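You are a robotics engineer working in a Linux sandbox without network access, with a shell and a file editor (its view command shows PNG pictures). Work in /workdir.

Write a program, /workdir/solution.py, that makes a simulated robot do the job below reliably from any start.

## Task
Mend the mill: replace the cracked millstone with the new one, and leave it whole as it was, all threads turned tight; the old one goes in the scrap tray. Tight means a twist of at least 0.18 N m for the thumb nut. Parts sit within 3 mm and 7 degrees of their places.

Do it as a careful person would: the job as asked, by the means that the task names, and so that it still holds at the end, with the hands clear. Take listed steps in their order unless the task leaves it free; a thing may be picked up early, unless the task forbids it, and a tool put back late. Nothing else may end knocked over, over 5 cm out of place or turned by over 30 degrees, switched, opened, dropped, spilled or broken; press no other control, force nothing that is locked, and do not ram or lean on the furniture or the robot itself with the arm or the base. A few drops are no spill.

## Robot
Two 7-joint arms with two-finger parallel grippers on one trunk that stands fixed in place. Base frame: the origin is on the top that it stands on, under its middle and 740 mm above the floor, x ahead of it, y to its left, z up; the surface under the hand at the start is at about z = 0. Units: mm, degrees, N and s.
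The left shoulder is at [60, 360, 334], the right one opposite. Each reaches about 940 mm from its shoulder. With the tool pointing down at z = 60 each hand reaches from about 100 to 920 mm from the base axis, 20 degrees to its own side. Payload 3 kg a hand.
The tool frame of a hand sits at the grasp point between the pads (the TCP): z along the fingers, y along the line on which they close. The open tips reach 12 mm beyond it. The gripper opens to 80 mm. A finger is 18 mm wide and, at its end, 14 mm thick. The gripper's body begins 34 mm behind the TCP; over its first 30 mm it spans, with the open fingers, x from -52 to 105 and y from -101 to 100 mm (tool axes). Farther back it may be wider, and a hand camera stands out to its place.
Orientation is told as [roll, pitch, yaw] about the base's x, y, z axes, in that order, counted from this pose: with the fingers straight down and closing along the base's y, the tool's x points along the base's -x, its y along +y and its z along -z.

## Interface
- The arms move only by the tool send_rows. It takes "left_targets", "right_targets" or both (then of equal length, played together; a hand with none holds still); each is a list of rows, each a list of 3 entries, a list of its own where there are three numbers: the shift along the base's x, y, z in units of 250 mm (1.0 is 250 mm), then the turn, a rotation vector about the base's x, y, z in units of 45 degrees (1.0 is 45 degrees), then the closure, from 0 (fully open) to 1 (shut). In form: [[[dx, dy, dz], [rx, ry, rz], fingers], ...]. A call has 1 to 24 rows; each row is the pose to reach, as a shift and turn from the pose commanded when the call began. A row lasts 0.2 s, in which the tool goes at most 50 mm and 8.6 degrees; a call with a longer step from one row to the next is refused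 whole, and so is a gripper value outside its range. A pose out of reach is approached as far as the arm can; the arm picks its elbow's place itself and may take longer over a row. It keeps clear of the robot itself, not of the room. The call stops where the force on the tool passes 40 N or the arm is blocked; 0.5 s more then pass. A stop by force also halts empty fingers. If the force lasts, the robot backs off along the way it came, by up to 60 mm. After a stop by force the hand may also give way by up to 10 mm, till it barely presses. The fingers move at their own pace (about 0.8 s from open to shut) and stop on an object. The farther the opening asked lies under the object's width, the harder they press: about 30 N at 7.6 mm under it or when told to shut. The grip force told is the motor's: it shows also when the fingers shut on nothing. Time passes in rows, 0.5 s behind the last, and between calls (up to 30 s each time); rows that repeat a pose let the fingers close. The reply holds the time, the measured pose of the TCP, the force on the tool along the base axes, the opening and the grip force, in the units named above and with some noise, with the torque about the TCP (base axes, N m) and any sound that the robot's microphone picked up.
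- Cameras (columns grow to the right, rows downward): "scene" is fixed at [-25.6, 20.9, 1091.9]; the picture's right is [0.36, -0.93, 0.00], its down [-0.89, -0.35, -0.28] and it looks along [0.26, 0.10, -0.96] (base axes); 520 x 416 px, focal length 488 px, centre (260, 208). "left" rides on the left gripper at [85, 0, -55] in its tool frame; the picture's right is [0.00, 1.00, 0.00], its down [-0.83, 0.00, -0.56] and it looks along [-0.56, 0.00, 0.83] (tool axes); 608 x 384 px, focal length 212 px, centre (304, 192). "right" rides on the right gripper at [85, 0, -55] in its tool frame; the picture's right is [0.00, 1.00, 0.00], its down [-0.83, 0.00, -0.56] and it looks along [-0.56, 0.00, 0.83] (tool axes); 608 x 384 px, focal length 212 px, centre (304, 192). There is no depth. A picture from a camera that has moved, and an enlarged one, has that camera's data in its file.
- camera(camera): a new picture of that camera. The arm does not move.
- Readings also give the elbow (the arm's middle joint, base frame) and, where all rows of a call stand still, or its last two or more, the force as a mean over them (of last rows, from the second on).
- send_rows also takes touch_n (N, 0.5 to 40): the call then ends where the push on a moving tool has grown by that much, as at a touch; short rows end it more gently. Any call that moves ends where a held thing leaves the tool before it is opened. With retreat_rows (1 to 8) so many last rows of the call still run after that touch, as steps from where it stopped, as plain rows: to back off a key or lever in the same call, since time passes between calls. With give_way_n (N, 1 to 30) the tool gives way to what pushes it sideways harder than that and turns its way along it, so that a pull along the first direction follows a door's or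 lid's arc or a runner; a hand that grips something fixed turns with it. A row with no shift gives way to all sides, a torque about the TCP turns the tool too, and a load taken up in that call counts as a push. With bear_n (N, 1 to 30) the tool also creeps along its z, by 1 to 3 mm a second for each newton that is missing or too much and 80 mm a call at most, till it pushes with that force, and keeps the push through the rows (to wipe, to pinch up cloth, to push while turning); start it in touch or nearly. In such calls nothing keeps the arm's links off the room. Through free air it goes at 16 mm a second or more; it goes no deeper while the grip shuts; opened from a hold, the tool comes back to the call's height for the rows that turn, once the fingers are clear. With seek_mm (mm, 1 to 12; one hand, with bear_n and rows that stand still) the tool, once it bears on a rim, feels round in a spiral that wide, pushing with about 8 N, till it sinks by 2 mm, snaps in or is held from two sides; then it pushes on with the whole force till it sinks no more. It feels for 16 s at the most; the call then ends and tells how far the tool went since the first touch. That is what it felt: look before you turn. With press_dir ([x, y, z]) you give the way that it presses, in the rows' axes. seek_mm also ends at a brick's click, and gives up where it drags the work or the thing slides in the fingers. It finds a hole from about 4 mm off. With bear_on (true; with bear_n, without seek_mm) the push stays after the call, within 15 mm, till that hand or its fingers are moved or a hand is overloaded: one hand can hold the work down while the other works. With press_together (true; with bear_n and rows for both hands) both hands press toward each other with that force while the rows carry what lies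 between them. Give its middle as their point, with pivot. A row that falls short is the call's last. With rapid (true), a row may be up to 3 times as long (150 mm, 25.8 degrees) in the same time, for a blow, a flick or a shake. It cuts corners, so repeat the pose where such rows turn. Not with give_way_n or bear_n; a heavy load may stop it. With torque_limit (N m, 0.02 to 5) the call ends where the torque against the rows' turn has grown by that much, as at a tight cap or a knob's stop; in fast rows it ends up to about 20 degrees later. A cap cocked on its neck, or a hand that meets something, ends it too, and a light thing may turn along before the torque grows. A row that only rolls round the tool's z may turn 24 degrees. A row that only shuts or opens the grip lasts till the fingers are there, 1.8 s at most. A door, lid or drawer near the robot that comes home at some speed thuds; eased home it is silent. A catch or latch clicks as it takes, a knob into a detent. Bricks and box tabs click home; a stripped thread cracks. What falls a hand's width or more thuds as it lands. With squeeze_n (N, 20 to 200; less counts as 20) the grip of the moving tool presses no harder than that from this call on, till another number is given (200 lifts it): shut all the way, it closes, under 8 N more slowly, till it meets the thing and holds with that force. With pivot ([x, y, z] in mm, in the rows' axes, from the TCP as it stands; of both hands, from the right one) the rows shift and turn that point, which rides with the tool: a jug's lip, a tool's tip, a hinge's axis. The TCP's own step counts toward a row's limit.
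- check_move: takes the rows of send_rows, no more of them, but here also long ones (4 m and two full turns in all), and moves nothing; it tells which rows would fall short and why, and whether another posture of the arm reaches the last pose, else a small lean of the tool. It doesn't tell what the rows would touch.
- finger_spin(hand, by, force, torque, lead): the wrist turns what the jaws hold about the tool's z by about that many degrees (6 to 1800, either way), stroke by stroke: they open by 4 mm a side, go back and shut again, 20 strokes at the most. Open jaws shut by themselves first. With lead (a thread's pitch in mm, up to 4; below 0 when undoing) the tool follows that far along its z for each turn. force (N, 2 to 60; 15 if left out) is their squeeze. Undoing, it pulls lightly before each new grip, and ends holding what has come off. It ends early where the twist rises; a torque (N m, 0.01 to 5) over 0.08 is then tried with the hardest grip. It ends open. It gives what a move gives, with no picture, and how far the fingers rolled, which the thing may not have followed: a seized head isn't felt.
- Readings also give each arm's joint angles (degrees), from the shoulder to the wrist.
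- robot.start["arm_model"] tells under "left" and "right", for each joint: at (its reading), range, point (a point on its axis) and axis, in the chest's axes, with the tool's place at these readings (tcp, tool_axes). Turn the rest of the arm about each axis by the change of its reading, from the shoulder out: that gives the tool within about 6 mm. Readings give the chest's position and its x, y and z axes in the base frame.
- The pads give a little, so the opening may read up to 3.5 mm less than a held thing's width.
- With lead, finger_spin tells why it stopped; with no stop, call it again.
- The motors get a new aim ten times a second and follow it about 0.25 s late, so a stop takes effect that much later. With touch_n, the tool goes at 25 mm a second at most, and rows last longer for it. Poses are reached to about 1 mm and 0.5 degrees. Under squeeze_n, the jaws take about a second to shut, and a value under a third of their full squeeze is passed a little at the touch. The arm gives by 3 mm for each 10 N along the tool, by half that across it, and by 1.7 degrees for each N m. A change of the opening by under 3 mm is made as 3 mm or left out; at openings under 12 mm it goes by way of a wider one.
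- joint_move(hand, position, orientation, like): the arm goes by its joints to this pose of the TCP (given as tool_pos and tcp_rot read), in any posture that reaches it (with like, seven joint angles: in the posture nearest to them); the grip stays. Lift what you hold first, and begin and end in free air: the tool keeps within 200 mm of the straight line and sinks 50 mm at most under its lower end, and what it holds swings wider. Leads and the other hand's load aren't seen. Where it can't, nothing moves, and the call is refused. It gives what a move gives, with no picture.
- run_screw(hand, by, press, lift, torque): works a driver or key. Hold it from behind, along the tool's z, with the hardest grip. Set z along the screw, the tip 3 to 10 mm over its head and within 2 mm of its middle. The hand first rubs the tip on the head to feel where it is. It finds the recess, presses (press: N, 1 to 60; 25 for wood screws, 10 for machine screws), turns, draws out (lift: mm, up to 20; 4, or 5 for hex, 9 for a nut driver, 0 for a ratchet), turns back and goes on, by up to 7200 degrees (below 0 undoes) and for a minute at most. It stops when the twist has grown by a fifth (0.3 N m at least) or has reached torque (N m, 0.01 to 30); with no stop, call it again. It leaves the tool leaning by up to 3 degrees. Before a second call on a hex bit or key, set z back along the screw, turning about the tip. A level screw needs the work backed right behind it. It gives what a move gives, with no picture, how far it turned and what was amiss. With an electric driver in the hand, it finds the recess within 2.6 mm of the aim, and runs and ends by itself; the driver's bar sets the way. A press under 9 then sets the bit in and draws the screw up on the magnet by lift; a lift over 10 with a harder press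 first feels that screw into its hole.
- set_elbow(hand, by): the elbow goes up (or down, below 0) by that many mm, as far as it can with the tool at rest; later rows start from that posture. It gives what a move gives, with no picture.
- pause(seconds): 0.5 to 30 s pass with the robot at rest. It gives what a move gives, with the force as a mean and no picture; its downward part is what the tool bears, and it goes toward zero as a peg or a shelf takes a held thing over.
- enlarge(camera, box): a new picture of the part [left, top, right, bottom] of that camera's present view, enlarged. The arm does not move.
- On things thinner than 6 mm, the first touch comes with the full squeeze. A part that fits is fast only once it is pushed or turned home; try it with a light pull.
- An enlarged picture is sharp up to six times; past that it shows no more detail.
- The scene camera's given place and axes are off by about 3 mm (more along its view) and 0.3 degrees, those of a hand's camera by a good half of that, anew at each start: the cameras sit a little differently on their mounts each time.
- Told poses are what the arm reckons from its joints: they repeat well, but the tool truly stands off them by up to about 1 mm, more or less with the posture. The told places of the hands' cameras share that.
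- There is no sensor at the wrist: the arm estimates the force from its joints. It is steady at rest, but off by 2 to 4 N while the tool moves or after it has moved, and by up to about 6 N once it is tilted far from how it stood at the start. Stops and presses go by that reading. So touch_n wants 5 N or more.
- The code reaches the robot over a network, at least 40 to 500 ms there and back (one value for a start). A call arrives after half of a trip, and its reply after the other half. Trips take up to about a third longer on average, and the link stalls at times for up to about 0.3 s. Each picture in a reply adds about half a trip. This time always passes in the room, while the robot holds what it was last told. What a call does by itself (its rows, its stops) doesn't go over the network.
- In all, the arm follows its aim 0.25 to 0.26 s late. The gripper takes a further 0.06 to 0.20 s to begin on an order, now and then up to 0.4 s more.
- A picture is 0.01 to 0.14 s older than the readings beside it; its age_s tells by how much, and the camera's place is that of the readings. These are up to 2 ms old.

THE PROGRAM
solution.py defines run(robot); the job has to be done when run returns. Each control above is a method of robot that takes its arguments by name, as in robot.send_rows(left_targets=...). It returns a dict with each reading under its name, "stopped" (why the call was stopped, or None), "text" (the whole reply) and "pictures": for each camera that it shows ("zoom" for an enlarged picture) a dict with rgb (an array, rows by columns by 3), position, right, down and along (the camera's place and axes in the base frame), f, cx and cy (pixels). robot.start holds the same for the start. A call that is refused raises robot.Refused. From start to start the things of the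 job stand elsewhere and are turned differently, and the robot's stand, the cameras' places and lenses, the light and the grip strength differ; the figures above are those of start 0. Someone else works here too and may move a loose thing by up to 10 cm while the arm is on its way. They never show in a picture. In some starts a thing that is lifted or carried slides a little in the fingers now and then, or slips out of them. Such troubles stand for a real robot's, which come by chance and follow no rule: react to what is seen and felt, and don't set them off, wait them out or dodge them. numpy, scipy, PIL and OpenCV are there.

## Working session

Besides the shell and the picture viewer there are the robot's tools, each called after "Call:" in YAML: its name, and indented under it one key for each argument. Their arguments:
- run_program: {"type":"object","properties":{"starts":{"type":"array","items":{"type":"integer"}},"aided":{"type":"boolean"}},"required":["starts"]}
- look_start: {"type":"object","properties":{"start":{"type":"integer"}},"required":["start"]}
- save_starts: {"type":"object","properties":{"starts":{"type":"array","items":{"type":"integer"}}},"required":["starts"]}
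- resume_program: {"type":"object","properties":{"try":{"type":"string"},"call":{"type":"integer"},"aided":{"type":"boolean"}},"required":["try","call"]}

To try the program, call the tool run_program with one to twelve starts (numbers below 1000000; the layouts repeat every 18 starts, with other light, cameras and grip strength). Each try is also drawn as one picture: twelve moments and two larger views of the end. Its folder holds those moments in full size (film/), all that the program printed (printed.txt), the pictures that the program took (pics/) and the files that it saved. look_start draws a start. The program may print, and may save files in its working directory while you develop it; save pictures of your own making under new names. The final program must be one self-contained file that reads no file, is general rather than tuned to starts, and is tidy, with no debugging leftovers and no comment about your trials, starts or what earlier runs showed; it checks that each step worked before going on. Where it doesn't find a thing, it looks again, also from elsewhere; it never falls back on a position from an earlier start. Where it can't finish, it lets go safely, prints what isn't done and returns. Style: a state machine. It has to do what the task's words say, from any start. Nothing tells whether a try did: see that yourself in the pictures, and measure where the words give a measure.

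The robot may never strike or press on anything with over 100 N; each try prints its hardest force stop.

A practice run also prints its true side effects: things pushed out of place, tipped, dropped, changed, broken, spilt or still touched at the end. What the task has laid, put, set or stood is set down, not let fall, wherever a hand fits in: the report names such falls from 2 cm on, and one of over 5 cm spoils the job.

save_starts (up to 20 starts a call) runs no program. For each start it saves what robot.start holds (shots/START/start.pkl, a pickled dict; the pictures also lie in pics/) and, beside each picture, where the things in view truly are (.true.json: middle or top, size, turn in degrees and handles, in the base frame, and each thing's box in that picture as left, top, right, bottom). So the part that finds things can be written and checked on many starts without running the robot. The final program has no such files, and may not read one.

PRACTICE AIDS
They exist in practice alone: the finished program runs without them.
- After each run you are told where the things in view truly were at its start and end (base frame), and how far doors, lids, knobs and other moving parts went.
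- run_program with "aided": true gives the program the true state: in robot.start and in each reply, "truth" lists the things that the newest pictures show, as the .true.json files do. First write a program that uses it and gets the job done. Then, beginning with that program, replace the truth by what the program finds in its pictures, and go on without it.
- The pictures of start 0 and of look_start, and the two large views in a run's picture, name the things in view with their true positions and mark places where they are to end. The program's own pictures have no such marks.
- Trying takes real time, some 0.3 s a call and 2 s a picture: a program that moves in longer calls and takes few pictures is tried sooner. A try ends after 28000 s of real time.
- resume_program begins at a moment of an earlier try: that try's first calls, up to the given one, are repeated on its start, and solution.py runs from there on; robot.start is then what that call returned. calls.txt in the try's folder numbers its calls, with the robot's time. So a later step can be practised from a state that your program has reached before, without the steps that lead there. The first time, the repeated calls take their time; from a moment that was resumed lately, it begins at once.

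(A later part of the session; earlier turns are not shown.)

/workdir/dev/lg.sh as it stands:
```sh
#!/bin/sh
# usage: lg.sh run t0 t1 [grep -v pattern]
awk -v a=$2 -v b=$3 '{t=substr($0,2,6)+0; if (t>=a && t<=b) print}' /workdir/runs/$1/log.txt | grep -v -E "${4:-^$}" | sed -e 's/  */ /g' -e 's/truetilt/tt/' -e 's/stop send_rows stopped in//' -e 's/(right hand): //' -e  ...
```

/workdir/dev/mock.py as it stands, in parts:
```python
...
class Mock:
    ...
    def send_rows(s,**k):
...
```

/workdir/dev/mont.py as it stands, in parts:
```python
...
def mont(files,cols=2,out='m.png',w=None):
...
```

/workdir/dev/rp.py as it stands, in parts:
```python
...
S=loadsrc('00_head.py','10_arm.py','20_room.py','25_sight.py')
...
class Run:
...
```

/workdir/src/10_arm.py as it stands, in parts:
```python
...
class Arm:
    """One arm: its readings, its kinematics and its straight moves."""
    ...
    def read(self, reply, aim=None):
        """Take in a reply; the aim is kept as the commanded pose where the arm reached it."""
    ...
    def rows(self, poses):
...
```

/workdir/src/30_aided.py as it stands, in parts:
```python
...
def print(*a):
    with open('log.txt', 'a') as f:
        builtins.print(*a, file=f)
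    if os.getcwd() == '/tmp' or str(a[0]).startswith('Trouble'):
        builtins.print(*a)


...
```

Call:
run_program:
  starts: [114,116,118,121,123,124,126,128,129,137,138,143]
  aided: true

```text
start 114: the program ran to its end; ended at 573 s after 301 calls; force stops 0; side effects: none; picture: runs/040_start114/film.png
truly, at the start (base frame, mm): new millstone middle [285.0, 279.0, 8.0], turned -176.0 degrees; runner stone middle [210.0, 200.0, 107.0], turned -90.0 degrees; mill crank middle [210.0, 161.0, 142.0], turned -90.0 degrees; thumb nut middle [210.0, 200.0, 145.0], turned -90.0 degrees; cracked millstone middle [210.0, 200.0, 72.0], turned -90.0 degrees; scrap tray top [272.0, -111.0, 4.0], turned -104.0 degrees; leaflet middle [498.0, 404.0, 133.0], turned -92.0 degrees
truly, at the end (base frame, mm): new millstone middle [210.0, 200.0, 72.0], turned 179.0 degrees; runner stone middle [210.0, 201.0, 106.0], turned -90.0 degrees; mill crank middle [210.0, 162.0, 142.0], turned -90.0 degrees; thumb nut middle [210.0, 200.0, 145.0], turned -130.0 degrees; cracked millstone middle [269.0, -111.0, 12.0], turned -134.0 degrees; scrap tray top [272.0, -111.0, 4.0], turned -104.0 degrees; scrap tray middle [272.0, -111.0, 15.0], turned -104.0 degrees
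drop new millstone [335. 179. 101.]; drop runner stone [351.  97. 241.]; done True t=572 pics 61 gap 290 ['245:set_aside:the new millstone slipped ', '337:fit:the runner stone slipped out of ']

start 116: the program ran to its end; ended at 658 s after 331 calls; force stops 0; side effects: none; picture: runs/040_start116/film.png
truly, at the start (base frame, mm): new millstone middle [158.0, 193.0, 8.0], turned 56.0 degrees; runner stone middle [260.0, 200.0, 107.0], turned -90.0 degrees; mill crank middle [260.0, 161.0, 142.0], turned -90.0 degrees; thumb nut middle [260.0, 200.0, 145.0], turned -90.0 degrees; cracked millstone middle [260.0, 200.0, 72.0], turned -90.0 degrees; scrap tray top [353.0, -88.0, 4.0], turned -77.0 degrees; leaflet middle [471.0, 583.0, 133.0], turned -95.0 degrees; scrap tray middle [353.0, -88.0, 15.0], turned -77.0 degrees
truly, at the end (base frame, mm): new millstone middle [260.0, 200.0, 72.0], turned 0.0 degrees; runner stone middle [260.0, 200.0, 106.0], turned -89.0 degrees; mill crank middle [260.0, 161.0, 142.0], turned -90.0 degrees; thumb nut middle [260.0, 200.0, 145.0], turned -135.0 degrees; cracked millstone middle [340.0, -102.0, 12.0], turned -134.0 degrees; scrap tray top [342.0, -97.0, 4.0], turned -75.0 degrees; scrap tray middle [342.0, -97.0, 15.0], turned -75.0 degrees; poppy seed mill middle [248.0, 200.0, 75.0], turned -90.0 degrees
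drop crank [285. 193. 190.]; drop new millstone [231. 169. 191.]; drop crank [487.  91.  80.]; done True t=656 pics 75 gap 327 ['154:set_aside:the crank slipped out of t', '278:fit:the new millstone slipped out of', '382:set_aside:the crank slipped out of t']

start 118: the program ran to its end; ended at 515 s after 263 calls; force stops 0; side effects: none; picture: runs/040_start118/film.png
truly, at the start (base frame, mm): new millstone middle [453.0, 109.0, 8.0], turned 54.0 degrees; runner stone middle [325.0, 99.0, 107.0], turned -135.0 degrees; mill crank middle [298.0, 71.0, 142.0], turned -135.0 degrees; thumb nut middle [325.0, 99.0, 145.0], turned -135.0 degrees; cracked millstone middle [325.0, 99.0, 72.0], turned -135.0 degrees; scrap tray top [164.0, -135.0, 4.0], turned -173.0 degrees; leaflet middle [726.0, 86.0, 133.0], turned -139.0 degrees; poppy seed mill middle [317.0, 108.0, 75.0], turned -135.0 degrees
truly, at the end (base frame, mm): new millstone middle [325.0, 99.0, 72.0], turned 45.0 degrees; runner stone middle [325.0, 99.0, 106.0], turned -135.0 degrees; mill crank middle [297.0, 72.0, 142.0], turned -136.0 degrees; thumb nut middle [325.0, 99.0, 145.0], turned -127.0 degrees; cracked millstone middle [164.0, -139.0, 12.0], turned -105.0 degrees; scrap tray top [164.0, -135.0, 4.0], turned -173.0 degrees; scrap tray middle [164.0, -135.0, 15.0], turned -173.0 degrees
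drop crank [186. 199. 105.]; drop runner stone [425. -76. 240.]; drop runner stone [396. -26. 240.]; done True t=514 pics 55 gap 219 ['166:set_aside:the crank slipped out of t', '204:set_aside:the runner stone slipped o', '296:fit:the runner stone slipped out of ']

start 121: the program ran to its end; ended at 667 s after 394 calls; force stops 0; side effects: none; picture: runs/040_start121/film.png
truly, at the start (base frame, mm): new millstone middle [279.0, 191.0, 8.0], turned -56.0 degrees; runner stone middle [255.0, 28.0, 107.0], turned -135.0 degrees; mill crank middle [227.0, 1.0, 142.0], turned -135.0 degrees; thumb nut middle [255.0, 28.0, 145.0], turned -135.0 degrees; cracked millstone middle [255.0, 28.0, 72.0], turned -135.0 degrees; scrap tray top [101.0, -99.0, 4.0], turned -107.0 degrees; leaflet middle [596.0, 25.0, 133.0], turned -149.0 degrees; poppy seed mill middle [246.0, 37.0, 75.0], turned -135.0 degrees
truly, at the end (base frame, mm): new millstone middle [255.0, 28.0, 72.0], turned -46.0 degrees; runner stone middle [255.0, 27.0, 106.0], turned -135.0 degrees; mill crank middle [227.0, 0.0, 142.0], turned -136.0 degrees; thumb nut middle [255.0, 28.0, 145.0], turned -131.0 degrees; cracked millstone middle [97.0, -99.0, 12.0], turned -134.0 degrees; scrap tray top [100.0, -99.0, 4.0], turned -107.0 degrees; scrap tray middle [100.0, -99.0, 15.0], turned -107.0 degrees; poppy seed mill middle [246.0, 37.0, 75.0], turned -135.0 degrees
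drop cracked millstone [183. -64. 166.]; drop new millstone [272. 137. 172.]; drop runner stone [254.  27. 222.]; done True t=666 pics 122 gap 198 ['200:scrap:the cracked millstone slipped ', '273:approach:the fingers cannot get at t', '457:fit:the new millstone slipped out of', '511:fit:the runner stone slipped out of ']

start 123: the program ran to its end; ended at 507 s after 287 calls; force stops 0; side effects: none; picture: runs/040_start123/film.png
truly, at the start (base frame, mm): new millstone middle [218.0, 188.0, 8.0], turned -91.0 degrees; runner stone middle [310.0, 150.0, 107.0], turned -90.0 degrees; mill crank middle [310.0, 111.0, 142.0], turned -90.0 degrees; thumb nut middle [310.0, 150.0, 145.0], turned -90.0 degrees; cracked millstone middle [310.0, 150.0, 72.0], turned -90.0 degrees; scrap tray top [194.0, -96.0, 4.0], turned -127.0 degrees; leaflet middle [440.0, 484.0, 133.0], turned -105.0 degrees
truly, at the end (base frame, mm): new millstone middle [310.0, 150.0, 72.0], turned -92.0 degrees; runner stone middle [310.0, 150.0, 107.0], turned -90.0 degrees; mill crank middle [311.0, 110.0, 140.0], turned -90.0 degrees; thumb nut middle [310.0, 150.0, 152.0], turned -95.0 degrees; cracked millstone middle [197.0, -97.0, 12.0], turned -158.0 degrees; scrap tray top [194.0, -96.0, 4.0], turned -127.0 degrees; scrap tray middle [194.0, -96.0, 15.0], turned -127.0 degrees; poppy seed mill middle [298.0, 150.0, 75.0], turned -90.0 degrees
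drop crank [466.  80.  80.]; drop new millstone [188. 124. 174.]; drop thumb nut [311. 150. 180.]; Not done: the thumb nut is not on the mill; the nut is not tight.  Last trouble: the thumb nut is nowhere to be seen.
done False t=506 pics 66 gap 458 ['159:set_aside:the crank slipped out of t', '271:fit:the new millstone slipped out of', '406:fit:the thumb nut slipped out of the']

start 124: the program ran to its end; ended at 208 s after 105 calls; force stops 0; side effects: none; picture: runs/040_start124/film.png
truly, at the start (base frame, mm): new millstone middle [347.0, 50.0, 8.0], turned -95.0 degrees; runner stone middle [310.0, 150.0, 107.0], turned -90.0 degrees; mill crank middle [310.0, 111.0, 142.0], turned -90.0 degrees; thumb nut middle [310.0, 150.0, 145.0], turned -90.0 degrees; cracked millstone middle [310.0, 150.0, 72.0], turned -90.0 degrees; scrap tray top [201.0, -86.0, 4.0], turned -92.0 degrees; leaflet middle [545.0, 448.0, 133.0], turned -94.0 degrees; poppy seed mill middle [298.0, 150.0, 75.0], turned -90.0 degrees
truly, at the end (base frame, mm): new millstone middle [347.0, 50.0, 8.0], turned -95.0 degrees; runner stone middle [310.0, 150.0, 107.0], turned -90.0 degrees; mill crank middle [310.0, 110.0, 140.0], turned -90.0 degrees; thumb nut middle [310.0, 150.0, 152.0], turned -6.0 degrees; cracked millstone middle [310.0, 150.0, 72.0], turned -90.0 degrees; scrap tray top [201.0, -86.0, 4.0], turned -92.0 degrees; scrap tray middle [201.0, -86.0, 15.0], turned -92.0 degrees; poppy seed mill middle [298.0, 150.0, 75.0], turned -90.0 degrees
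drop thumb nut [310. 151. 208.]; Not done: the new millstone is not on the mill; the runner stone is not on the mill; the crank is not on the mill; the thumb nut is not on the mill; the nut is not tight; the cracked millstone is not in the tray.  Last trouble: the thumb nut is nowhere to be seen.
done False t=208 pics 18 gap 483 ['121:lift:the thumb nut slipped out of th']

start 126: the program ran to its end; ended at 643 s after 316 calls; force stops 0; side effects: none; picture: runs/040_start126/film.png
truly, at the start (base frame, mm): new millstone middle [283.0, 387.0, 8.0], turned 24.0 degrees; runner stone middle [360.0, 100.0, 107.0], turned -90.0 degrees; mill crank middle [360.0, 61.0, 142.0], turned -90.0 degrees; thumb nut middle [360.0, 100.0, 145.0], turned -90.0 degrees; cracked millstone middle [360.0, 100.0, 72.0], turned -90.0 degrees; scrap tray top [243.0, -90.0, 4.0], turned -70.0 degrees; leaflet middle [600.0, 467.0, 133.0], turned -86.0 degrees; poppy seed mill middle [348.0, 100.0, 75.0], turned -90.0 degrees
truly, at the end (base frame, mm): new millstone middle [360.0, 100.0, 72.0], turned 0.0 degrees; runner stone middle [360.0, 100.0, 106.0], turned -92.0 degrees; mill crank middle [359.0, 61.0, 142.0], turned -92.0 degrees; thumb nut middle [360.0, 100.0, 145.0], turned -121.0 degrees; cracked millstone middle [241.0, -91.0, 12.0], turned -56.0 degrees; scrap tray top [243.0, -90.0, 4.0], turned -70.0 degrees; scrap tray middle [243.0, -90.0, 15.0], turned -70.0 degrees; poppy seed mill middle [348.0, 100.0, 75.0], turned -90.0 degrees
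drop crank [360. 100. 200.]; drop thumb nut [446. -46. 201.]; done True t=642 pics 66 gap 457 ['304:lift:the runner stone slipped out of', '378:fit:the crank slipped out of the fin', '414:fit:the thumb nut slipped out of the']

start 128: the program ran to its end; ended at 336 s after 199 calls; force stops 0; side effects: none; picture: runs/040_start128/film.png
truly, at the start (base frame, mm): new millstone middle [349.0, 362.0, 8.0], turned -109.0 degrees; runner stone middle [310.0, 150.0, 107.0], turned -90.0 degrees; mill crank middle [310.0, 111.0, 142.0], turned -90.0 degrees; thumb nut middle [310.0, 150.0, 145.0], turned -90.0 degrees; scrap tray top [156.0, -96.0, 4.0], turned -104.0 degrees; leaflet middle [576.0, 378.0, 133.0], turned -79.0 degrees
truly, at the end (base frame, mm): new millstone middle [349.0, 362.0, 8.0], turned -109.0 degrees; runner stone middle [310.0, 150.0, 107.0], turned -90.0 degrees; mill crank middle [310.0, 110.0, 140.0], turned -90.0 degrees; thumb nut middle [273.0, 127.0, 61.0], turned -68.0 degrees; cracked millstone middle [310.0, 150.0, 72.0], turned -90.0 degrees; scrap tray top [156.0, -96.0, 4.0], turned -104.0 degrees; poppy seed mill middle [298.0, 150.0, 75.0], turned -90.0 degrees; scrap tray middle [156.0, -96.0, 15.0], turned -104.0 degrees
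drop thumb nut [269. 141. 181.]; Not done: the new millstone is not on the mill; the runner stone is not on the mill; the crank is not on the mill; the thumb nut is not on the mill; the nut is not tight; the cracked millstone is not in the tray.  Last trouble: the fingers met something on the way to the thumb nut.
done False t=336 pics 27 gap 498 ['134:set_aside:the thumb nut slipped out ', '163:approach:the fingers met something o', '175:approach:the fingers met something o', '187:approach:the fingers met something o', '199:approach:the fingers met something o', '210:approach:the fingers met something o']

start 129: the program ran to its end; ended at 1315 s after 562 calls; force stops 0; side effects: none; picture: runs/040_start129/film.png
truly, at the start (base frame, mm): new millstone middle [436.0, 79.0, 8.0], turned -119.0 degrees; runner stone middle [325.0, 99.0, 107.0], turned -135.0 degrees; mill crank middle [298.0, 71.0, 142.0], turned -135.0 degrees; thumb nut middle [325.0, 99.0, 145.0], turned -135.0 degrees; cracked millstone middle [325.0, 99.0, 72.0], turned -135.0 degrees; scrap tray top [251.0, -70.0, 4.0], turned -147.0 degrees; leaflet middle [672.0, 251.0, 133.0], turned -122.0 degrees
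truly, at the end (base frame, mm): new millstone middle [454.0, -60.0, 8.0], turned -87.0 degrees; runner stone middle [307.0, 268.0, 27.0], turned -150.0 degrees; mill crank middle [146.0, 199.0, 22.0], turned -179.0 degrees; thumb nut middle [124.0, 99.0, 11.0], turned -95.0 degrees; cracked millstone middle [252.0, -74.0, 12.0], turned 154.0 degrees; scrap tray top [251.0, -70.0, 4.0], turned -147.0 degrees; poppy seed mill middle [309.0, 96.0, 75.0], turned -123.0 degrees; scrap tray middle [251.0, -70.0, 15.0], turned -147.0 degrees; leaflet middle [672.0, 251.0, 133.0], turned -122.0 degrees
drop runner stone [306. 267.  97.]; drop cracked millstone [306.  71. 189.]; Not done: the new millstone is not on the mill; the runner stone is not on the mill; the crank is not on the mill; the thumb nut is not on the mill; the nut is not tight.  Last trouble: the new millstone does not go home.
done False t=1314 pics 138 gap 219 ['191:set_aside:the runner stone slipped o', '227:scrap:the cracked millstone slipped ', '266:lift:the cracked millstone slipped o', '434:fit:the new millstone does not go ho', '534:fit:the new millstone does not go ho', '650:fit:the new millstone does not go ho']

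start 137: the program ran to its end; ended at 694 s after 399 calls; force stops 5, the hardest at 40 N; side effects: none; picture: runs/040_start137/film.png
truly, at the start (base frame, mm): new millstone middle [184.0, 103.0, 8.0], turned -18.0 degrees; runner stone middle [219.0, -7.0, 107.0], turned -135.0 degrees; mill crank middle [192.0, -35.0, 142.0], turned -135.0 degrees; thumb nut middle [219.0, -7.0, 145.0], turned -135.0 degrees; cracked millstone middle [219.0, -7.0, 72.0], turned -135.0 degrees; leaflet middle [605.0, 151.0, 133.0], turned -136.0 degrees
truly, at the end (base frame, mm): new millstone middle [219.0, -7.0, 72.0], turned -45.0 degrees; runner stone middle [219.0, -7.0, 106.0], turned -136.0 degrees; mill crank middle [191.0, -34.0, 142.0], turned -137.0 degrees; thumb nut middle [219.0, -7.0, 145.0], turned -86.0 degrees; cracked millstone middle [122.0, -192.0, 12.0], turned -61.0 degrees; scrap tray top [119.0, -209.0, 4.0], turned -108.0 degrees; scrap tray middle [119.0, -209.0, 15.0], turned -108.0 degrees; poppy seed mill middle [211.0, 2.0, 75.0], turned -135.0 degrees
drop cracked millstone [ 174. -163.  134.]; drop new millstone [221.  -5. 200.]; drop thumb nut [243. -12. 183.]; done True t=694 pics 86 gap 119 ['200:scrap:the cracked millstone slipped ', '329:fit:the new millstone slipped out of', '420:fit:the thumb nut slipped out of the']

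start 138: the program ran to its end; ended at 709 s after 333 calls; force stops 0; side effects: none; picture: runs/040_start138/film.png
truly, at the start (base frame, mm): new millstone middle [206.0, 210.0, 8.0], turned -46.0 degrees; runner stone middle [310.0, 50.0, 107.0], turned -90.0 degrees; mill crank middle [310.0, 11.0, 142.0], turned -90.0 degrees; thumb nut middle [310.0, 50.0, 145.0], turned -90.0 degrees; cracked millstone middle [310.0, 50.0, 72.0], turned -90.0 degrees; scrap tray top [361.0, -248.0, 4.0], turned -99.0 degrees; leaflet middle [560.0, 278.0, 133.0], turned -102.0 degrees; poppy seed mill middle [298.0, 50.0, 75.0], turned -90.0 degrees
truly, at the end (base frame, mm): new millstone middle [310.0, 50.0, 72.0], turned -90.0 degrees; runner stone middle [309.0, 50.0, 106.0], turned -90.0 degrees; mill crank middle [309.0, 11.0, 142.0], turned -91.0 degrees; thumb nut middle [310.0, 50.0, 145.0], turned -106.0 degrees; cracked millstone middle [359.0, -249.0, 12.0], turned 107.0 degrees; scrap tray top [361.0, -248.0, 4.0], turned -99.0 degrees; scrap tray middle [361.0, -248.0, 15.0], turned -99.0 degrees
drop cracked millstone [307.  49. 200.]; drop new millstone [300.  72. 194.]; drop thumb nut [447. -50. 134.]; done True t=707 pics 70 gap 393 ['234:lift:the cracked millstone slipped o', '306:fit:the new millstone slipped out of', '466:lift:the crank slipped out of the fi', '531:fit:the thumb nut slipped out of the']

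start 143: the program ran to its end; ended at 839 s after 376 calls; force stops 0; side effects: none; picture: runs/040_start143/film.png
truly, at the start (base frame, mm): new millstone middle [259.0, 240.0, 8.0], turned 120.0 degrees; runner stone middle [360.0, 100.0, 107.0], turned -90.0 degrees; mill crank middle [360.0, 61.0, 142.0], turned -90.0 degrees; thumb nut middle [360.0, 100.0, 145.0], turned -90.0 degrees; cracked millstone middle [360.0, 100.0, 72.0], turned -90.0 degrees; scrap tray top [259.0, -133.0, 4.0], turned -104.0 degrees; leaflet middle [509.0, 436.0, 133.0], turned -82.0 degrees; poppy seed mill middle [348.0, 100.0, 75.0], turned -90.0 degrees
truly, at the end (base frame, mm): new millstone middle [360.0, 100.0, 72.0], turned 90.0 degrees; runner stone middle [359.0, 100.0, 106.0], turned -90.0 degrees; mill crank middle [359.0, 61.0, 142.0], turned -91.0 degrees; thumb nut middle [360.0, 100.0, 145.0], turned -105.0 degrees; cracked millstone middle [256.0, -134.0, 12.0], turned -126.0 degrees; scrap tray top [259.0, -133.0, 4.0], turned -104.0 degrees; scrap tray middle [259.0, -133.0, 15.0], turned -104.0 degrees; poppy seed mill middle [348.0, 100.0, 75.0], turned -90.0 degrees
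drop new millstone [256. 238. 160.]; drop thumb nut [444. -48.  58.]; done True t=838 pics 92 gap 448 ['196:set_aside:the runner stone slipped o', '402:fit:the new millstone slipped out of', '484:lift:the runner stone slipped out of', '575:fit:the crank slipped out of the fin', '669:lift:the thumb nut slipped out of th']
```

```bash
cd /workdir/dev; ./lg.sh 040_start124 115 140 'elbow' | head -24; python - <<'E'
from rp import *
r=Run('040_start124'); r2=Run('040_start123')
k=[p for p,l in enumerate(r2.P) if l['held']==S.NUT][-1]
print(len(r.files),k)
mont(r.files[10:14]+r2.files[k+1:k+5],4,'/workdir/m.png',w=450)
E
```

```text
[ 116.5 c 60 p 9] comes off True 7.400000000000006
[ 116.5 c 60 p 9] LIFT nut fitting
[ 118.6 c 62 p 9] DROP nut [310.1 150.9 207.6 248.9 0.1 0 ]
[ 121.2 c 64 p 9] TROUBLE the nut slipped out of the fingers
[ 121.2 c 64 p 9] RECOVER nut fitting
[ 123.0 c 67 p 9] SEARCH nut 
[ 126.4 c 69 p 9] travel of 217 () cost -1 [276.9 128.6 250 213.9 34 0 ] NoneType
[ 126.4 c 70 p 10] sweep nut [0.59] [310.9 151.6 140.8 0] ERR [ 0.9 1.6 -0.2] yaw -0.0 tt 0
[ 126.4 c 71 p 11] sweep nut [0.4] [310.8 150.9 145.3 0] ERR [0.8 0.9 4.3] yaw 0.0 tt 0
[ 126.4 c 71 p 11] identify nut -0.17 [310.8 150.9 145.1 0] ERR [0.8 0.9 4.1] yaw 0.0 tt 0
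[ 126.4 c 71 p 11] sweep nut [0.07, 0.07, 0.07, 0.07, 0.06, 0.03] [ 304 -119.7 13.7 -2.9 88 0 ] ERR [ -6 -269.7 -127.3] yaw 0.1 tt 0
[ 126.4 c 71 p 11] sweep nut [0.09, 0.09, 0.04, 0.03, 0.02, 0.02] [173.9 -35.1 23.5 177.6 66.9 0 ] ERR [-136.1 -185.1 -117.5] yaw -0.4 tt 0
[ 126.4 c 71 p 11] hunt nut 0.00 None
[ 137.3 c 73 p 11] travel of 217 () cost -3 [277.2 128.7 250 213.9 34 0 ] NoneType
[ 137.3 c 74 p 12] sweep nut [0.59] [310.8 151.8 140.6 0] ERR [ 0.8 1.8 -0.4] yaw -0.0 tt 0
[ 137.3 c 75 p 13] sweep nut [0.39] [310.7 150.7 146.1 0] ERR [0.7 0.7 5.1] yaw 0.0 tt 0
[ 137.3 c 75 p 13] identify nut -0.27 [310.7 150.7 146.1 0] ERR [0.7 0.7 5.1] yaw 0.0 tt 0
[ 137.3 c 75 p 13] sweep nut [0.08, 0.07, 0.07, 0.07, 0.06, 0.02] [ 304 -117 13.8 -2.3 88.2 0 ] ERR [ -6 -267 -127.2] yaw -0.3 tt 0
[ 137.3 c 75 p 13] sweep nut [0.09, 0.09, 0.03, 0.03, 0.02, 0.02] [173.9 -38.8 23.9 177.9 66.6 0 ] ERR [-136.1 -188.8 -117.1] yaw -0.1 tt 0
[ 137.3 c 75 p 13] hunt nut 0.00 None
18 55
```

View /workdir/m.png

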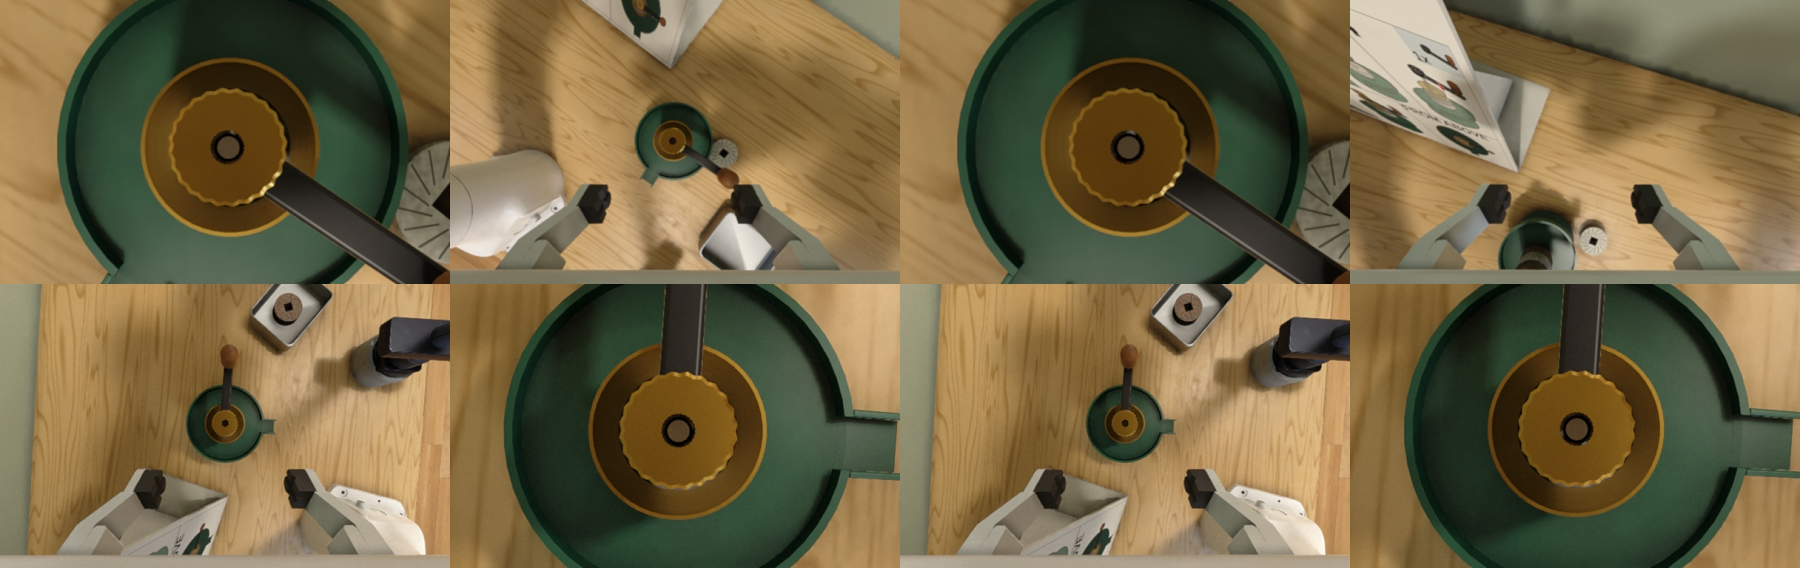

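```bash
cd /workdir/dev; ./lg.sh 040_start128 130 200 'elbow|sweep|travel of 0' | head -24; python - <<'E'
from rp import *
r=Run('040_start128')
mont(r.files[11:15],4,'/workdir/m.png',w=450)
E
./lg.sh 040_start129 220 440 'elbow|sweep|travel of 0|identify' | head -70
```

```text
[ 131.7 c 65 p 10] DROP nut [269.1 140.9 181.4 225.5]
[ 134.3 c 67 p 10] TROUBLE the nut slipped out of the fingers
[ 134.3 c 67 p 10] RECOVER nut fitting
[ 137.0 c 70 p 10] SEARCH nut 
[ 140.2 c 72 p 10] travel of 211 () cost -2 [237 116.4 250 217.4 34 0 ] NoneType
[ 140.2 c 74 p 12] identify nut 0.54 [272.6 127.8 62.4 304.4 0.3 0 ] ERR [-0.4 0.8 12.4] yaw 0.4 tt 0
[ 140.2 c 74 p 12] hunt nut 0.54 [272.6 127.8 62.4 304.4 0.3 0 ] ERR [-0.4 0.8 12.4] yaw 0.4 tt 0
[ 140.2 c 74 p 12] APPROACH nut 
[ 140.2 c 74 p 12] travel of 17 (7,) None
[ 140.2 c 74 p 12] travel of 102 (7,) None
[ 159.6 c 76 p 12] travel of 192 (7,) cost 125 [270.4 126.4 83.5 210 40 0 ] Pinch
[ 159.6 c 77 p 13] check nut 0.53 [271.5 126.3 58.8 304.4] ERR [-1.5 -0.7 8.8] yaw 0.4 tt 0
[ 162.8 c 79 p 13] TROUBLE the fingers met something on the way to the nut
[ 162.8 c 79 p 13] RECOVER nut 
[ 165.8 c 82 p 13] APPROACH nut 
[ 165.8 c 82 p 13] travel of 17 (7,) None
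[ 165.8 c 82 p 13] travel of 102 (7,) None
[ 165.8 c 82 p 13] travel of 192 (7,) None
[ 165.8 c 82 p 13] travel of 17 (2,) None
[ 165.8 c 82 p 13] travel of 102 (2,) None
[ 172.1 c 84 p 13] travel of 192 (2,) cost 197 [269.3 125 74.9 210 40 0 ] Pinch
[ 172.1 c 85 p 14] check nut 0.54 [271.7 126.6 56 304.4] ERR [-1.3 -0.4 6 ] yaw 0.4 tt 0
[ 175.4 c 87 p 14] TROUBLE the fingers met something on the way to the nut
[ 175.4 c 87 p 14] RECOVER nut 
[ 223.7 c119 p 22] DROP cracked [306.5 71.2 189.2 32.3 40.7 0 ]
[ 226.8 c121 p 22] TROUBLE the cracked slipped out of the fingers
[ 226.8 c121 p 22] RECOVER cracked fitting
[ 229.6 c124 p 22] SEARCH cracked 
[ 232.0 c126 p 22] travel of 195 () cost -3 [339.9 91 250 30.3 34 0 ] NoneType
[ 232.0 c130 p 26] hunt cracked 0.62 [302.5 70.4 58.4 234.6 18 12.6] ERR [0.5 2.4 0.4] yaw -0.9 tt 18
[ 232.0 c130 p 26] APPROACH cracked 
[ 232.0 c130 p 26] travel of 6 (7,) None
[ 232.0 c130 p 26] travel of 256 (7,) None
[ 232.0 c130 p 26] travel of 6 (2,) None
[ 255.5 c132 p 26] travel of 256 (2,) cost 223 [298.5 67.4 80.2 195 20 0 ] Pinch
[ 255.5 c133 p 27] check cracked 0.60 [302.3 70 58.4 235.2 17.6 12 ] ERR [0.3 2 0.4] yaw -0.8 tt 18
[ 262.7 c136 p 28] check cracked 0.59 [302 69.9 57.8 233.5 18.6 14.2] ERR [0 1.9 -0.2] yaw -0.3 tt 18
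[ 262.7 c136 p 28] LIFT cracked 
[ 266.3 c138 p 28]  row 4 the held thing left the tool[275.9 55.3 80.8] 0.0
[ 266.3 c138 p 28] TROUBLE the cracked slipped out of the fingers
[ 266.3 c138 p 28] RECOVER cracked 
[ 270.5 c141 p 28] SEARCH cracked 
[ 273.4 c143 p 28] travel of 183 () cost -2 [239.8 56.7 250 182.3 34 0 ] NoneType
[ 273.4 c147 p 32] hunt cracked 0.57 [312.2 50.7 63.6 198.7 16.6 -35.5] ERR [1.2 0.7 0.6] yaw -0.8 tt 22
[ 273.4 c147 p 32] APPROACH cracked 
[ 273.4 c147 p 32] travel of 24 (7,) None
[ 296.1 c149 p 32] travel of 704 (7,) cost 156 [307.5 48.5 80.5 210 20 0 ] Pinch
[ 296.1 c150 p 33] check cracked 0.56 [312.1 50.8 61.7 206 22.1 -43.7] ERR [ 1.1 0.8 -1.3] yaw -1.7 tt 22
[ 300.4 c153 p 34] check cracked 0.59 [312 50.7 61.9 206.8 22.1 -44.5] ERR [ 1 0.7 -1.1] yaw -1.7 tt 22
[ 300.4 c153 p 34] LIFT cracked 
[ 304.9 c155 p 34] SET_ASIDE cracked 
[ 311.2 c158 p 34] travel of 600 () cost 210 [ 451 -121.1 27.3 124 20 0 ] Pinch
[ 314.5 c160 p 34]  row 7 touch [ 450.9 -121 25.3] 57.4
[ 317.1 c163 p 35] check cracked 0.49 [ 452.8 -124.5 0 76.6 0 2.3] ERR [-1.2 -0.5 0 ] yaw 2.8 tt 0
[ 317.1 c163 p 35] APPROACH cracked 
[ 321.3 c166 p 35] travel of 72 (7,) cost 41 [ 451.4 -122 16.5 120 45 0 ] Grip
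[ 321.3 c167 p 36] check cracked 0.51 [ 453.1 -124.7 0 78.8 0 -1.5] ERR [-0.9 -0.7 0 ] yaw 1.3 tt 0
[ 324.9 c170 p 37] check cracked 0.31 [ 452.9 -124.1 0 77.3 0 -0.1] ERR [-1.1 -0.1 0 ] yaw 1.2 tt 0
[ 324.9 c170 p 37] LIFT cracked fitting
[ 329.4 c173 p 38] in_fingers cracked 0.57 [ 2.8 0 16.5 -42.7 45 58 ] -> [ 2.6 -0.1 18.9 -43.4 46.5 58 ] ERR [-1.1 0.6 -2.5] yaw 0.6 tt 0
[ 329.4 c173 p 38] SCRAP cracked fitting
[ 334.5 c175 p 38] travel of 960 () cost 40 [252 -71.2 30.4 107.3 31.5 0 ] Grip
[ 334.5 c176 p 39] check scrap tray 0.63 [250.2 -70.7 0 32.7] ERR [-0.8 -0.7 0 ] yaw -0.3 tt 0
[ 339.9 c179 p 39]  row 7 touch [250.7 -72.4 25 ] 57.4
[ 343.4 c183 p 40] check cracked 0.65 [251 -74.1 2 63.8 0 0.3] ERR [-1 -0.1 -2 ] yaw 0.1 tt 0
[ 343.4 c184 p 41] check cracked 0.65 [250.9 -74.1 2 64.1 0 0.1] ERR [-1.1 -0.1 -2 ] yaw 0.2 tt 0
[ 343.4 c184 p 41] APPROACH new fitting
[ 343.4 c184 p 41] travel of 51 (7,) None
[ 351.6 c187 p 41] travel of 306 (7,) cost 36 [435.7 79 17.5 -20 20 0 ] Grip
[ 351.6 c188 p 42] check new 0.66 [434.7 78.8 0 -27.6 0 1.2] ERR [-1.3 -0.2 0 ] yaw 2.6 tt 0
[ 355.3 c191 p 43] check new 0.58 [434.5 79.1 0 -26.4 0 2 ] ERR [-1.5 0.1 0 ] yaw 4.5 tt 0
[ 355.3 c191 p 43] LIFT new 
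[ 360.8 c195 p 44] in_fingers new 0.53 [ 1.4 0 17.5 -6.4 20 58 ] -> [ 0.3 -0.2 18.1 -7.7 19.4 58 ] ERR [ 0.3 -0.1 -1.2] yaw 1.3 tt 0
[ 360.8 c195 p 44] SET_ASIDE new 
[ 367.4 c198 p 44] travel of 600 () cost 182 [458.5 -49.9 18.1 60 19.4 0 ] Grip
[ 370.8 c200 p 44]  row 7 touch [459.5 -49.4 16.7] 56.6
[ 374.3 c204 p 45] check new 0.65 [458.1 -49.9 0 52.6 0 -0.1] ERR [-0.9 0.1 0 ] yaw 1.4 tt 0
[ 374.3 c204 p 45] APPROACH new 
[ 378.9 c207 p 45] travel of 72 (7,) cost 43 [457.6 -47.1 16.5 100 45 0 ] Grip
[ 378.9 c208 p 46] check new 0.65 [458.1 -49.9 0 52.4 0 -0.5] ERR [-0.9 0.1 0 ] yaw 1.0 tt 0
[ 382.6 c211 p 47] check new 0.53 [458.1 -49.8 0 52 0 -1.2] ERR [-0.9 0.2 0 ] yaw -0.2 tt 0
[ 382.6 c211 p 47] LIFT new fitting
[ 387.1 c214 p 48] in_fingers new 0.52 [ 2.8 0 16.5 -48 45 58 ] -> [ 2.6 -0.2 19 -48.3 45.2 58 ] ERR [-1.3 1.2 -2.2] yaw 0.7 tt 0
[ 387.1 c214 p 48] FIT new fitting
[ 390.9 c216 p 48] travel of 4 () cost 27 [324.4 101.1 83 92.7 45.2 0 ] Grip
[ 390.9 c217 p 49] in_fingers new 0.61 [ 2.6 0 19 -48.3 45.2 58 ] -> [ 3.3 -0.2 18.5 -48.4 44.2 58 ] ERR [-1 0.2 -2.1] yaw 0.5 tt 1
[ 394.3 c219 p 49]  row 6 touch [324.2 102 166.1] 57.4
[ 394.3 c220 p 50] in_fingers new 0.54 [ 3.3 0 18.5 -48.4 44.2 58 ] -> [ 2.6 -0.4 18.2 -49.2 40.2 58 ] ERR [-1 0.2 -1.9] yaw -0.4 tt 4
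[ 408.7 c221 p 50]  row 2 it sank and bears again, or is held from two sides[319.7 96.5 91.8] 57.4
[ 408.7 c221 p 50] text ["right joints allow a turn about the tool's z of: [140.0, -220.0]", 'the right tool went since the first touch: [-4.4, -6.0, -73.9]', 'stopped in
[ 409.9 c222 p 50]  row 2 touch [319.3 96.9 91.6] 57.4
[ 409.9 c223 p 51] in_fingers new 0.27 [ 2.6 0 18.2 -49.2 40.2 58 ] -> [ 4.2 -0.4 18.3 -49.1 40.3 58 ] ERR [-0.8 -0.5 -2.3] yaw 1.3 tt 13
[ 419.1 c224 p 51]  row 2 it sank and bears again, or is held from two sides[317.3 98.1 89 ] 56.6
[ 419.1 c224 p 51] text ["right joints allow a turn about the tool's z of: [140.0, -220.0]", 'the right tool went since the first touch: [-1.7, 0.2, -1.7]', 'stopped in r
```

```bash
cd /workdir/dev; ./lg.sh 040_start129 420 800 'elbow|sweep|travel of|identify|text|row |check new' | head -36; ./lg.sh 040_start128 158 164 ; python - <<'E'
from rp import *
r=Run('040_start129')
last=None
for p,l in enumerate(r.P,1):
    t=[(np.round(x['centre'][:2]).tolist(),x['yaw']) for x in l['truth'] or [] if x['name']=='poppy seed mill' and 'centre' in x]
    if t and t!=last: print(p,l['call'],t); last=t
E
./lg.sh 040_start137 0 9999 | grep -E -B3 -A2 'force on the tool p|40 N|passed|elbow gap 1[0-2]' | head -40
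```

```text
[ 420.4 c226 p 52] in_fingers new 0.30 [ 2.6 0 18.2 -49.2 40.2 58 ] -> [ 4.4 -0.2 13.5 -51.8 44 58 ] ERR [-0.5 1.2 1.2] yaw 2.7 tt 10
[ 427.8 c229 p 53] in_fingers new 0.43 [ 4.4 0 13.5 -51.8 44 58 ] -> [ 5 -0.2 17.2 -51.2 36.8 58 ] ERR [-0.6 -1.4 -1.8] yaw 2.8 tt 9
[ 434.1 c230 p 53] TROUBLE the new does not go home
[ 434.1 c230 p 53] RECOVER new 
[ 436.3 c232 p 53] SET_ASIDE new 
[ 446.1 c239 p 54] STUDY_MILL new 
[ 460.9 c248 p 57] calibrate [ 322.9 95.1 0 -135.7] [ 1.5 -0.9 -1.6 0.1 0.1 0.1] ERR [3.8 5.6 0 ] yaw -12.7 tt 0
[ 460.9 c248 p 57] APPROACH new 
[ 468.2 c254 p 59] LIFT new fitting
[ 472.7 c257 p 60] in_fingers new 0.54 [ 2.8 0 16.5 -91.2 45 58 ] -> [ 1.7 0.3 20 -93.8 44.5 58 ] ERR [-2.3 0.7 -3.8] yaw 1.5 tt 0
[ 472.7 c257 p 60] FIT new fitting
[ 476.6 c260 p 61] in_fingers new 0.54 [ 1.7 0 20 -93.8 44.5 58 ] -> [ 2 0.1 19.4 -94.8 43.8 58 ] ERR [-1.8 1.1 -2.6] yaw 0.5 tt 1
[ 480.0 c263 p 62] in_fingers new 0.57 [ 2 0 19.4 -94.8 43.8 58 ] -> [ 1.9 0 19.1 -95 43.5 58 ] ERR [-1.6 0.4 -2.4] yaw 0.4 tt 1
[ 493.1 c266 p 63] in_fingers new 0.45 [ 1.9 0 19.1 -95 43.5 58 ] -> [ 1.6 0.5 19 -95.6 42.2 58 ] ERR [-1.3 0.2 -2.3] yaw 0.6 tt 0
[ 505.8 c269 p 64] in_fingers new 0.43 [ 1.6 0 19 -95.6 42.2 58 ] -> [ 2 -0.2 19 -97.3 42.4 58 ] ERR [-1.2 0.6 -2.9] yaw 0.1 tt 2
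[ 515.8 c272 p 65] in_fingers new 0.44 [ 2 0 19 -97.3 42.4 58 ] -> [ 1.8 0.5 18.5 -98.3 42 58 ] ERR [-1.6 0.4 -2.4] yaw 0.4 tt 1
[ 533.7 c273 p 65] TROUBLE the new does not go home
[ 533.7 c273 p 65] RECOVER new fitting
[ 535.9 c275 p 65] SET_ASIDE new 
[ 546.4 c282 p 66] STUDY_MILL new 
[ 562.9 c292 p 69] calibrate [ 320.9 91.7 0 -137.4] [-0.1 -0.9 -0.5 0.1] ERR [1.9 2.2 0 ] yaw -14.4 tt 0
[ 562.9 c292 p 69] APPROACH new 
[ 570.2 c298 p 71] LIFT new fitting
[ 574.8 c301 p 72] in_fingers new 0.56 [ 2.8 0 16.5 -119.1 45 58 ] -> [ 2.7 0.4 18.1 -118.6 44.6 58 ] ERR [-2.2 0.4 -1.3] yaw 0.4 tt 0
[ 574.8 c301 p 72] FIT new fitting
[ 582.8 c305 p 73] in_fingers new 0.60 [ 2.7 0 18.1 -118.6 44.6 58 ] -> [ 3.4 0.3 17.5 -118.8 43.7 58 ] ERR [-0.3 -1 -1 ] yaw 0.5 tt 1
[ 591.0 c309 p 74] in_fingers new 0.56 [ 3.4 0 17.5 -118.8 43.7 58 ] -> [ 3.4 0.3 17.1 -119.8 42.1 58 ] ERR [-0.4 -0.9 -0.3] yaw 0.6 tt 1
[ 610.1 c312 p 75] in_fingers new 0.53 [ 3.4 0 17.1 -119.8 42.1 58 ] -> [ 3.9 0.1 16.7 -120.9 42 58 ] ERR [-0.2 -0.4 -0.2] yaw 0.6 tt 1
[ 629.0 c315 p 76] in_fingers new 0.55 [ 3.9 0 16.7 -120.9 42 58 ] -> [ 4 0.3 16.7 -120.7 40.8 58 ] ERR [-0.4 -1 -0.3] yaw 0.9 tt 2
[ 638.3 c318 p 77] in_fingers new 0.54 [ 4 0 16.7 -120.7 40.8 58 ] -> [ 4.2 0.5 16.8 -121.2 40 58 ] ERR [-0.9 -0.8 -0.1] yaw 0.7 tt 2
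[ 649.5 c319 p 77] TROUBLE the new does not go home
[ 649.5 c319 p 77] RECOVER new fitting
[ 651.7 c321 p 77] SET_ASIDE new 
[ 664.4 c328 p 78] STUDY_MILL new 
[ 678.1 c337 p 81] calibrate [ 318.2 88.8 0 -139.5] [ 0.1 -0.8 -1.4 -0.1 0 0.1] ERR [-0.8 -0.7 0 ] yaw -16.5 tt 0
[ 678.1 c337 p 81] APPROACH new 
[ 159.6 c 76 p 12] travel of 192 (7,) cost 125 [270.4 126.4 83.5 210 40 0 ] Pinch
[ 159.6 c 77 p 13] check nut 0.53 [271.5 126.3 58.8 304.4] ERR [-1.5 -0.7 8.8] yaw 0.4 tt 0
[ 162.8 c 79 p 13] TROUBLE the fingers met something on the way to the nut
[ 162.8 c 79 p 13] RECOVER nut 
2 7 [([317.0, 108.0], -135.0)]
29 144 [([309.0, 96.0], -123.0)]
[ 219.5 c133 p 24] travel of 576 () cost 429 [ 251.5 -140 29 -57.4] NoneType
[ 219.5 c134 p 25] check cracked 0.65 [ 204.6 -123.4 0 -43.2 0 1.8] ERR [ 0.6 -0.4 0 ] yaw 2.6 tt 180
[ 225.6 c137 p 25]  row 5 touch [ 204.4 -123.1 28.6] 0.0
[ 226.6 c138 p 25]  row 2 the force on the tool passed its limit at 40 N (the readings are from after the [ 208.8 -125.3 28.7] 0.0
[ 230.1 c141 p 26] check cracked 0.64 [ 203.3 -125 0 -41.4 0 -1.7] ERR [ 0.3] yaw 1.9 tt 180
[ 230.1 c142 p 27] check cracked 0.63 [ 203.4 -125 0 -43.1 0 -1.1] ERR [ 0.4] yaw 0.8 tt 180
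--
[ 237.5 c144 p 27] travel of 576 () cost 420 [ 252.6 -133.7 29 -57.8] NoneType
[ 237.5 c145 p 28] check cracked 0.62 [ 203.5 -125.4 0 -44.2 0 -1 ] ERR [ 0.5 -0.4 0 ] yaw -0.2 tt 180
[ 243.2 c148 p 28]  row 5 touch [ 203.5 -124 28.6] 0.0
[ 244.2 c149 p 28]  row 2 the force on the tool passed its limit at 40 N (the readings are from after the [ 205.6 -124.8 28.5] 0.0
[ 247.5 c152 p 29] check cracked 0.63 [ 203.8 -126.6 0 -45.2 0 1.6] ERR [ 0.8 -0.6 0 ] yaw 1.4 tt 180
[ 247.5 c152 p 29] APPROACH cracked 
--
[ 256.9 c155 p 30] check cracked 0.58 [ 203.5 -126.6 0 -43.6 0 2.9] ERR [ 0.5 -0.6 0 ] yaw 4.3 tt 180
[ 259.7 c157 p 30] elbow gap 224 [ 193.1 -307.9 628.1] [ -6.2 14.6 53.7 162.7 -15.6 35.1 21.7]
[ 261.3 c158 p 30] elbow gap 212 [ 213.9 -303.9 615.9] [ -1.8 18.3 47.5 162 -21.5 33 25.6]
[ 261.3 c158 p 30]  row 5 the force on the tool passed its limit at 40 N (the readings are from after the [ 201.1 -142.6 31 ] 0.0
[ 262.2 c159 p 30]  row 2 the force on the tool passed its limit at 40 N (the readings are from after the [ 203.7 -144.1 30.8] 0.0
[ 264.7 c162 p 31] check cracked 0.56 [ 204.1 -126.9 0 -40.7 0 -0.1] ERR [ 0.1 0.1 0 ] yaw 4.2 tt 180
[ 264.7 c162 p 31] APPROACH cracked 
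--
[ 264.7 c162 p 31] SLIDE cracked 
[ 273.8 c164 p 31] travel of 576 () cost 454 [ 251.4 -151.4 31.1 122.7 25 0 ] NoneType
[ 273.8 c165 p 32] check cracked 0.55 [ 203.7 -127 0 -40.8] ERR [-0.3] yaw 4.2 tt 180
[ 278.6 c168 p 32]  row 5 the force on the tool passed its limit at 40 N (the readings are from after the [ 200.9 -142.4 30.9] 0.0
[ 283.8 c173 p 33] check cracked 0.55 [ 249.9 -134.5 0 -40.8 0 -0.2] ERR [-0.1 0.5 0 ] yaw 3.0 tt 180
[ 283.8 c173 p 33] APPROACH cracked 
--
[ 290.9 c176 p 33] travel of 46 (7,) cost 78 [ 252.3 -135.9 16.5 -30 45 0 ] Grip
[ 290.9 c177 p 34] check cracked 0.50 [ 250.4 -135.2 0 -41 0 -2.7] ERR [ 0.4 -0.2 0 ] yaw 0.4 tt 180
[ 292.2 c178 p 34] elbow gap 143 [ 247.9 -368.1 601.1] [-21.7 23.9 48.5 157.6 33.8 37.1 25.7]
[ 294.2 c179 p 34] elbow gap 119 [ 278 -371.1 576.7] [-18 30.2 43.7 156.2 31.2 32.1 25.6]
[ 294.2 c179 p 34] LIFT cracked fitting
[ 297.8 c182 p 35] in_fingers cracked 0.59 [ 2.8 0 16.5 -13.6 45 58 ] -> [ 2.4 0.1 18.4 -14 45.6 58 ] ERR [ 0.4 -0.1 -2 ] yaw 0.0 tt 180
--
[ 555.4 c352 p 83] SCREW_ON nut fitting
[ 555.4 c354 p 83] strokes [-29.3 250.7]
[ 660.0 c389 p 83] stop finger_spin the twist at the wrist rose to the torque asked for [220.3 -6.9 151 ] 45.0
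[ 660.0 c389 p 83] text ['stops so far: 5, the hardest at 40 N', 'fingers rolled: 250.0', 'strokes: 5', 'stopped: the twist at the wrist rose to the torque asked for']
```

View /workdir/m.png

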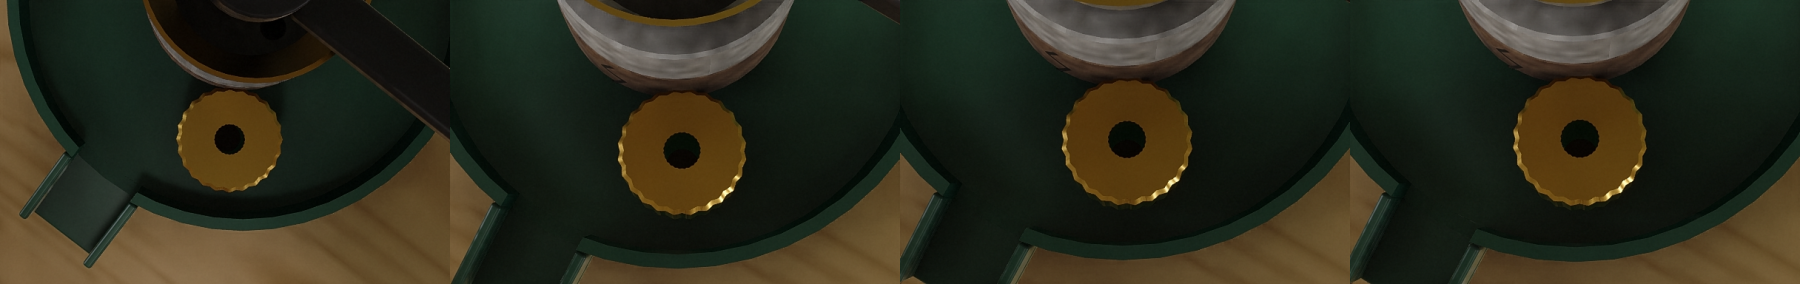

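```bash
cd /workdir; cat > src/probe.py <<'E'


_send = Arm.send


def send(self, poses, **options):
    reply = self.robot.send_rows(**self.rows(poses), **options)
    print('aim', np.round(poses[-1]), options, [l for l in reply['text'].split('\n') if l.startswith(('right', 'stopped')) and 'grip' not in l and 'moment' not in l])
    self.read(reply, poses[-1])
    return self.arrived
Arm.send = send
_hook = hook


def hook(job):
    _hook(job)
    print(job.arm.limits.tolist())
    job.MOST_STEPS = 2
    job.finish = lambda: None
E
cd dev; python mkresume.py 040_start128 74 approach probe.py
```

```text
decide 74 {'part': 'thumb nut', 'fitting': False, 'studied': True, 'tight': False} ['mill', 'cracked millstone', 'runner stone', 'leaflet', 'scrap tray', 'new millstone', 'crank', 'thumb nut'] []
```

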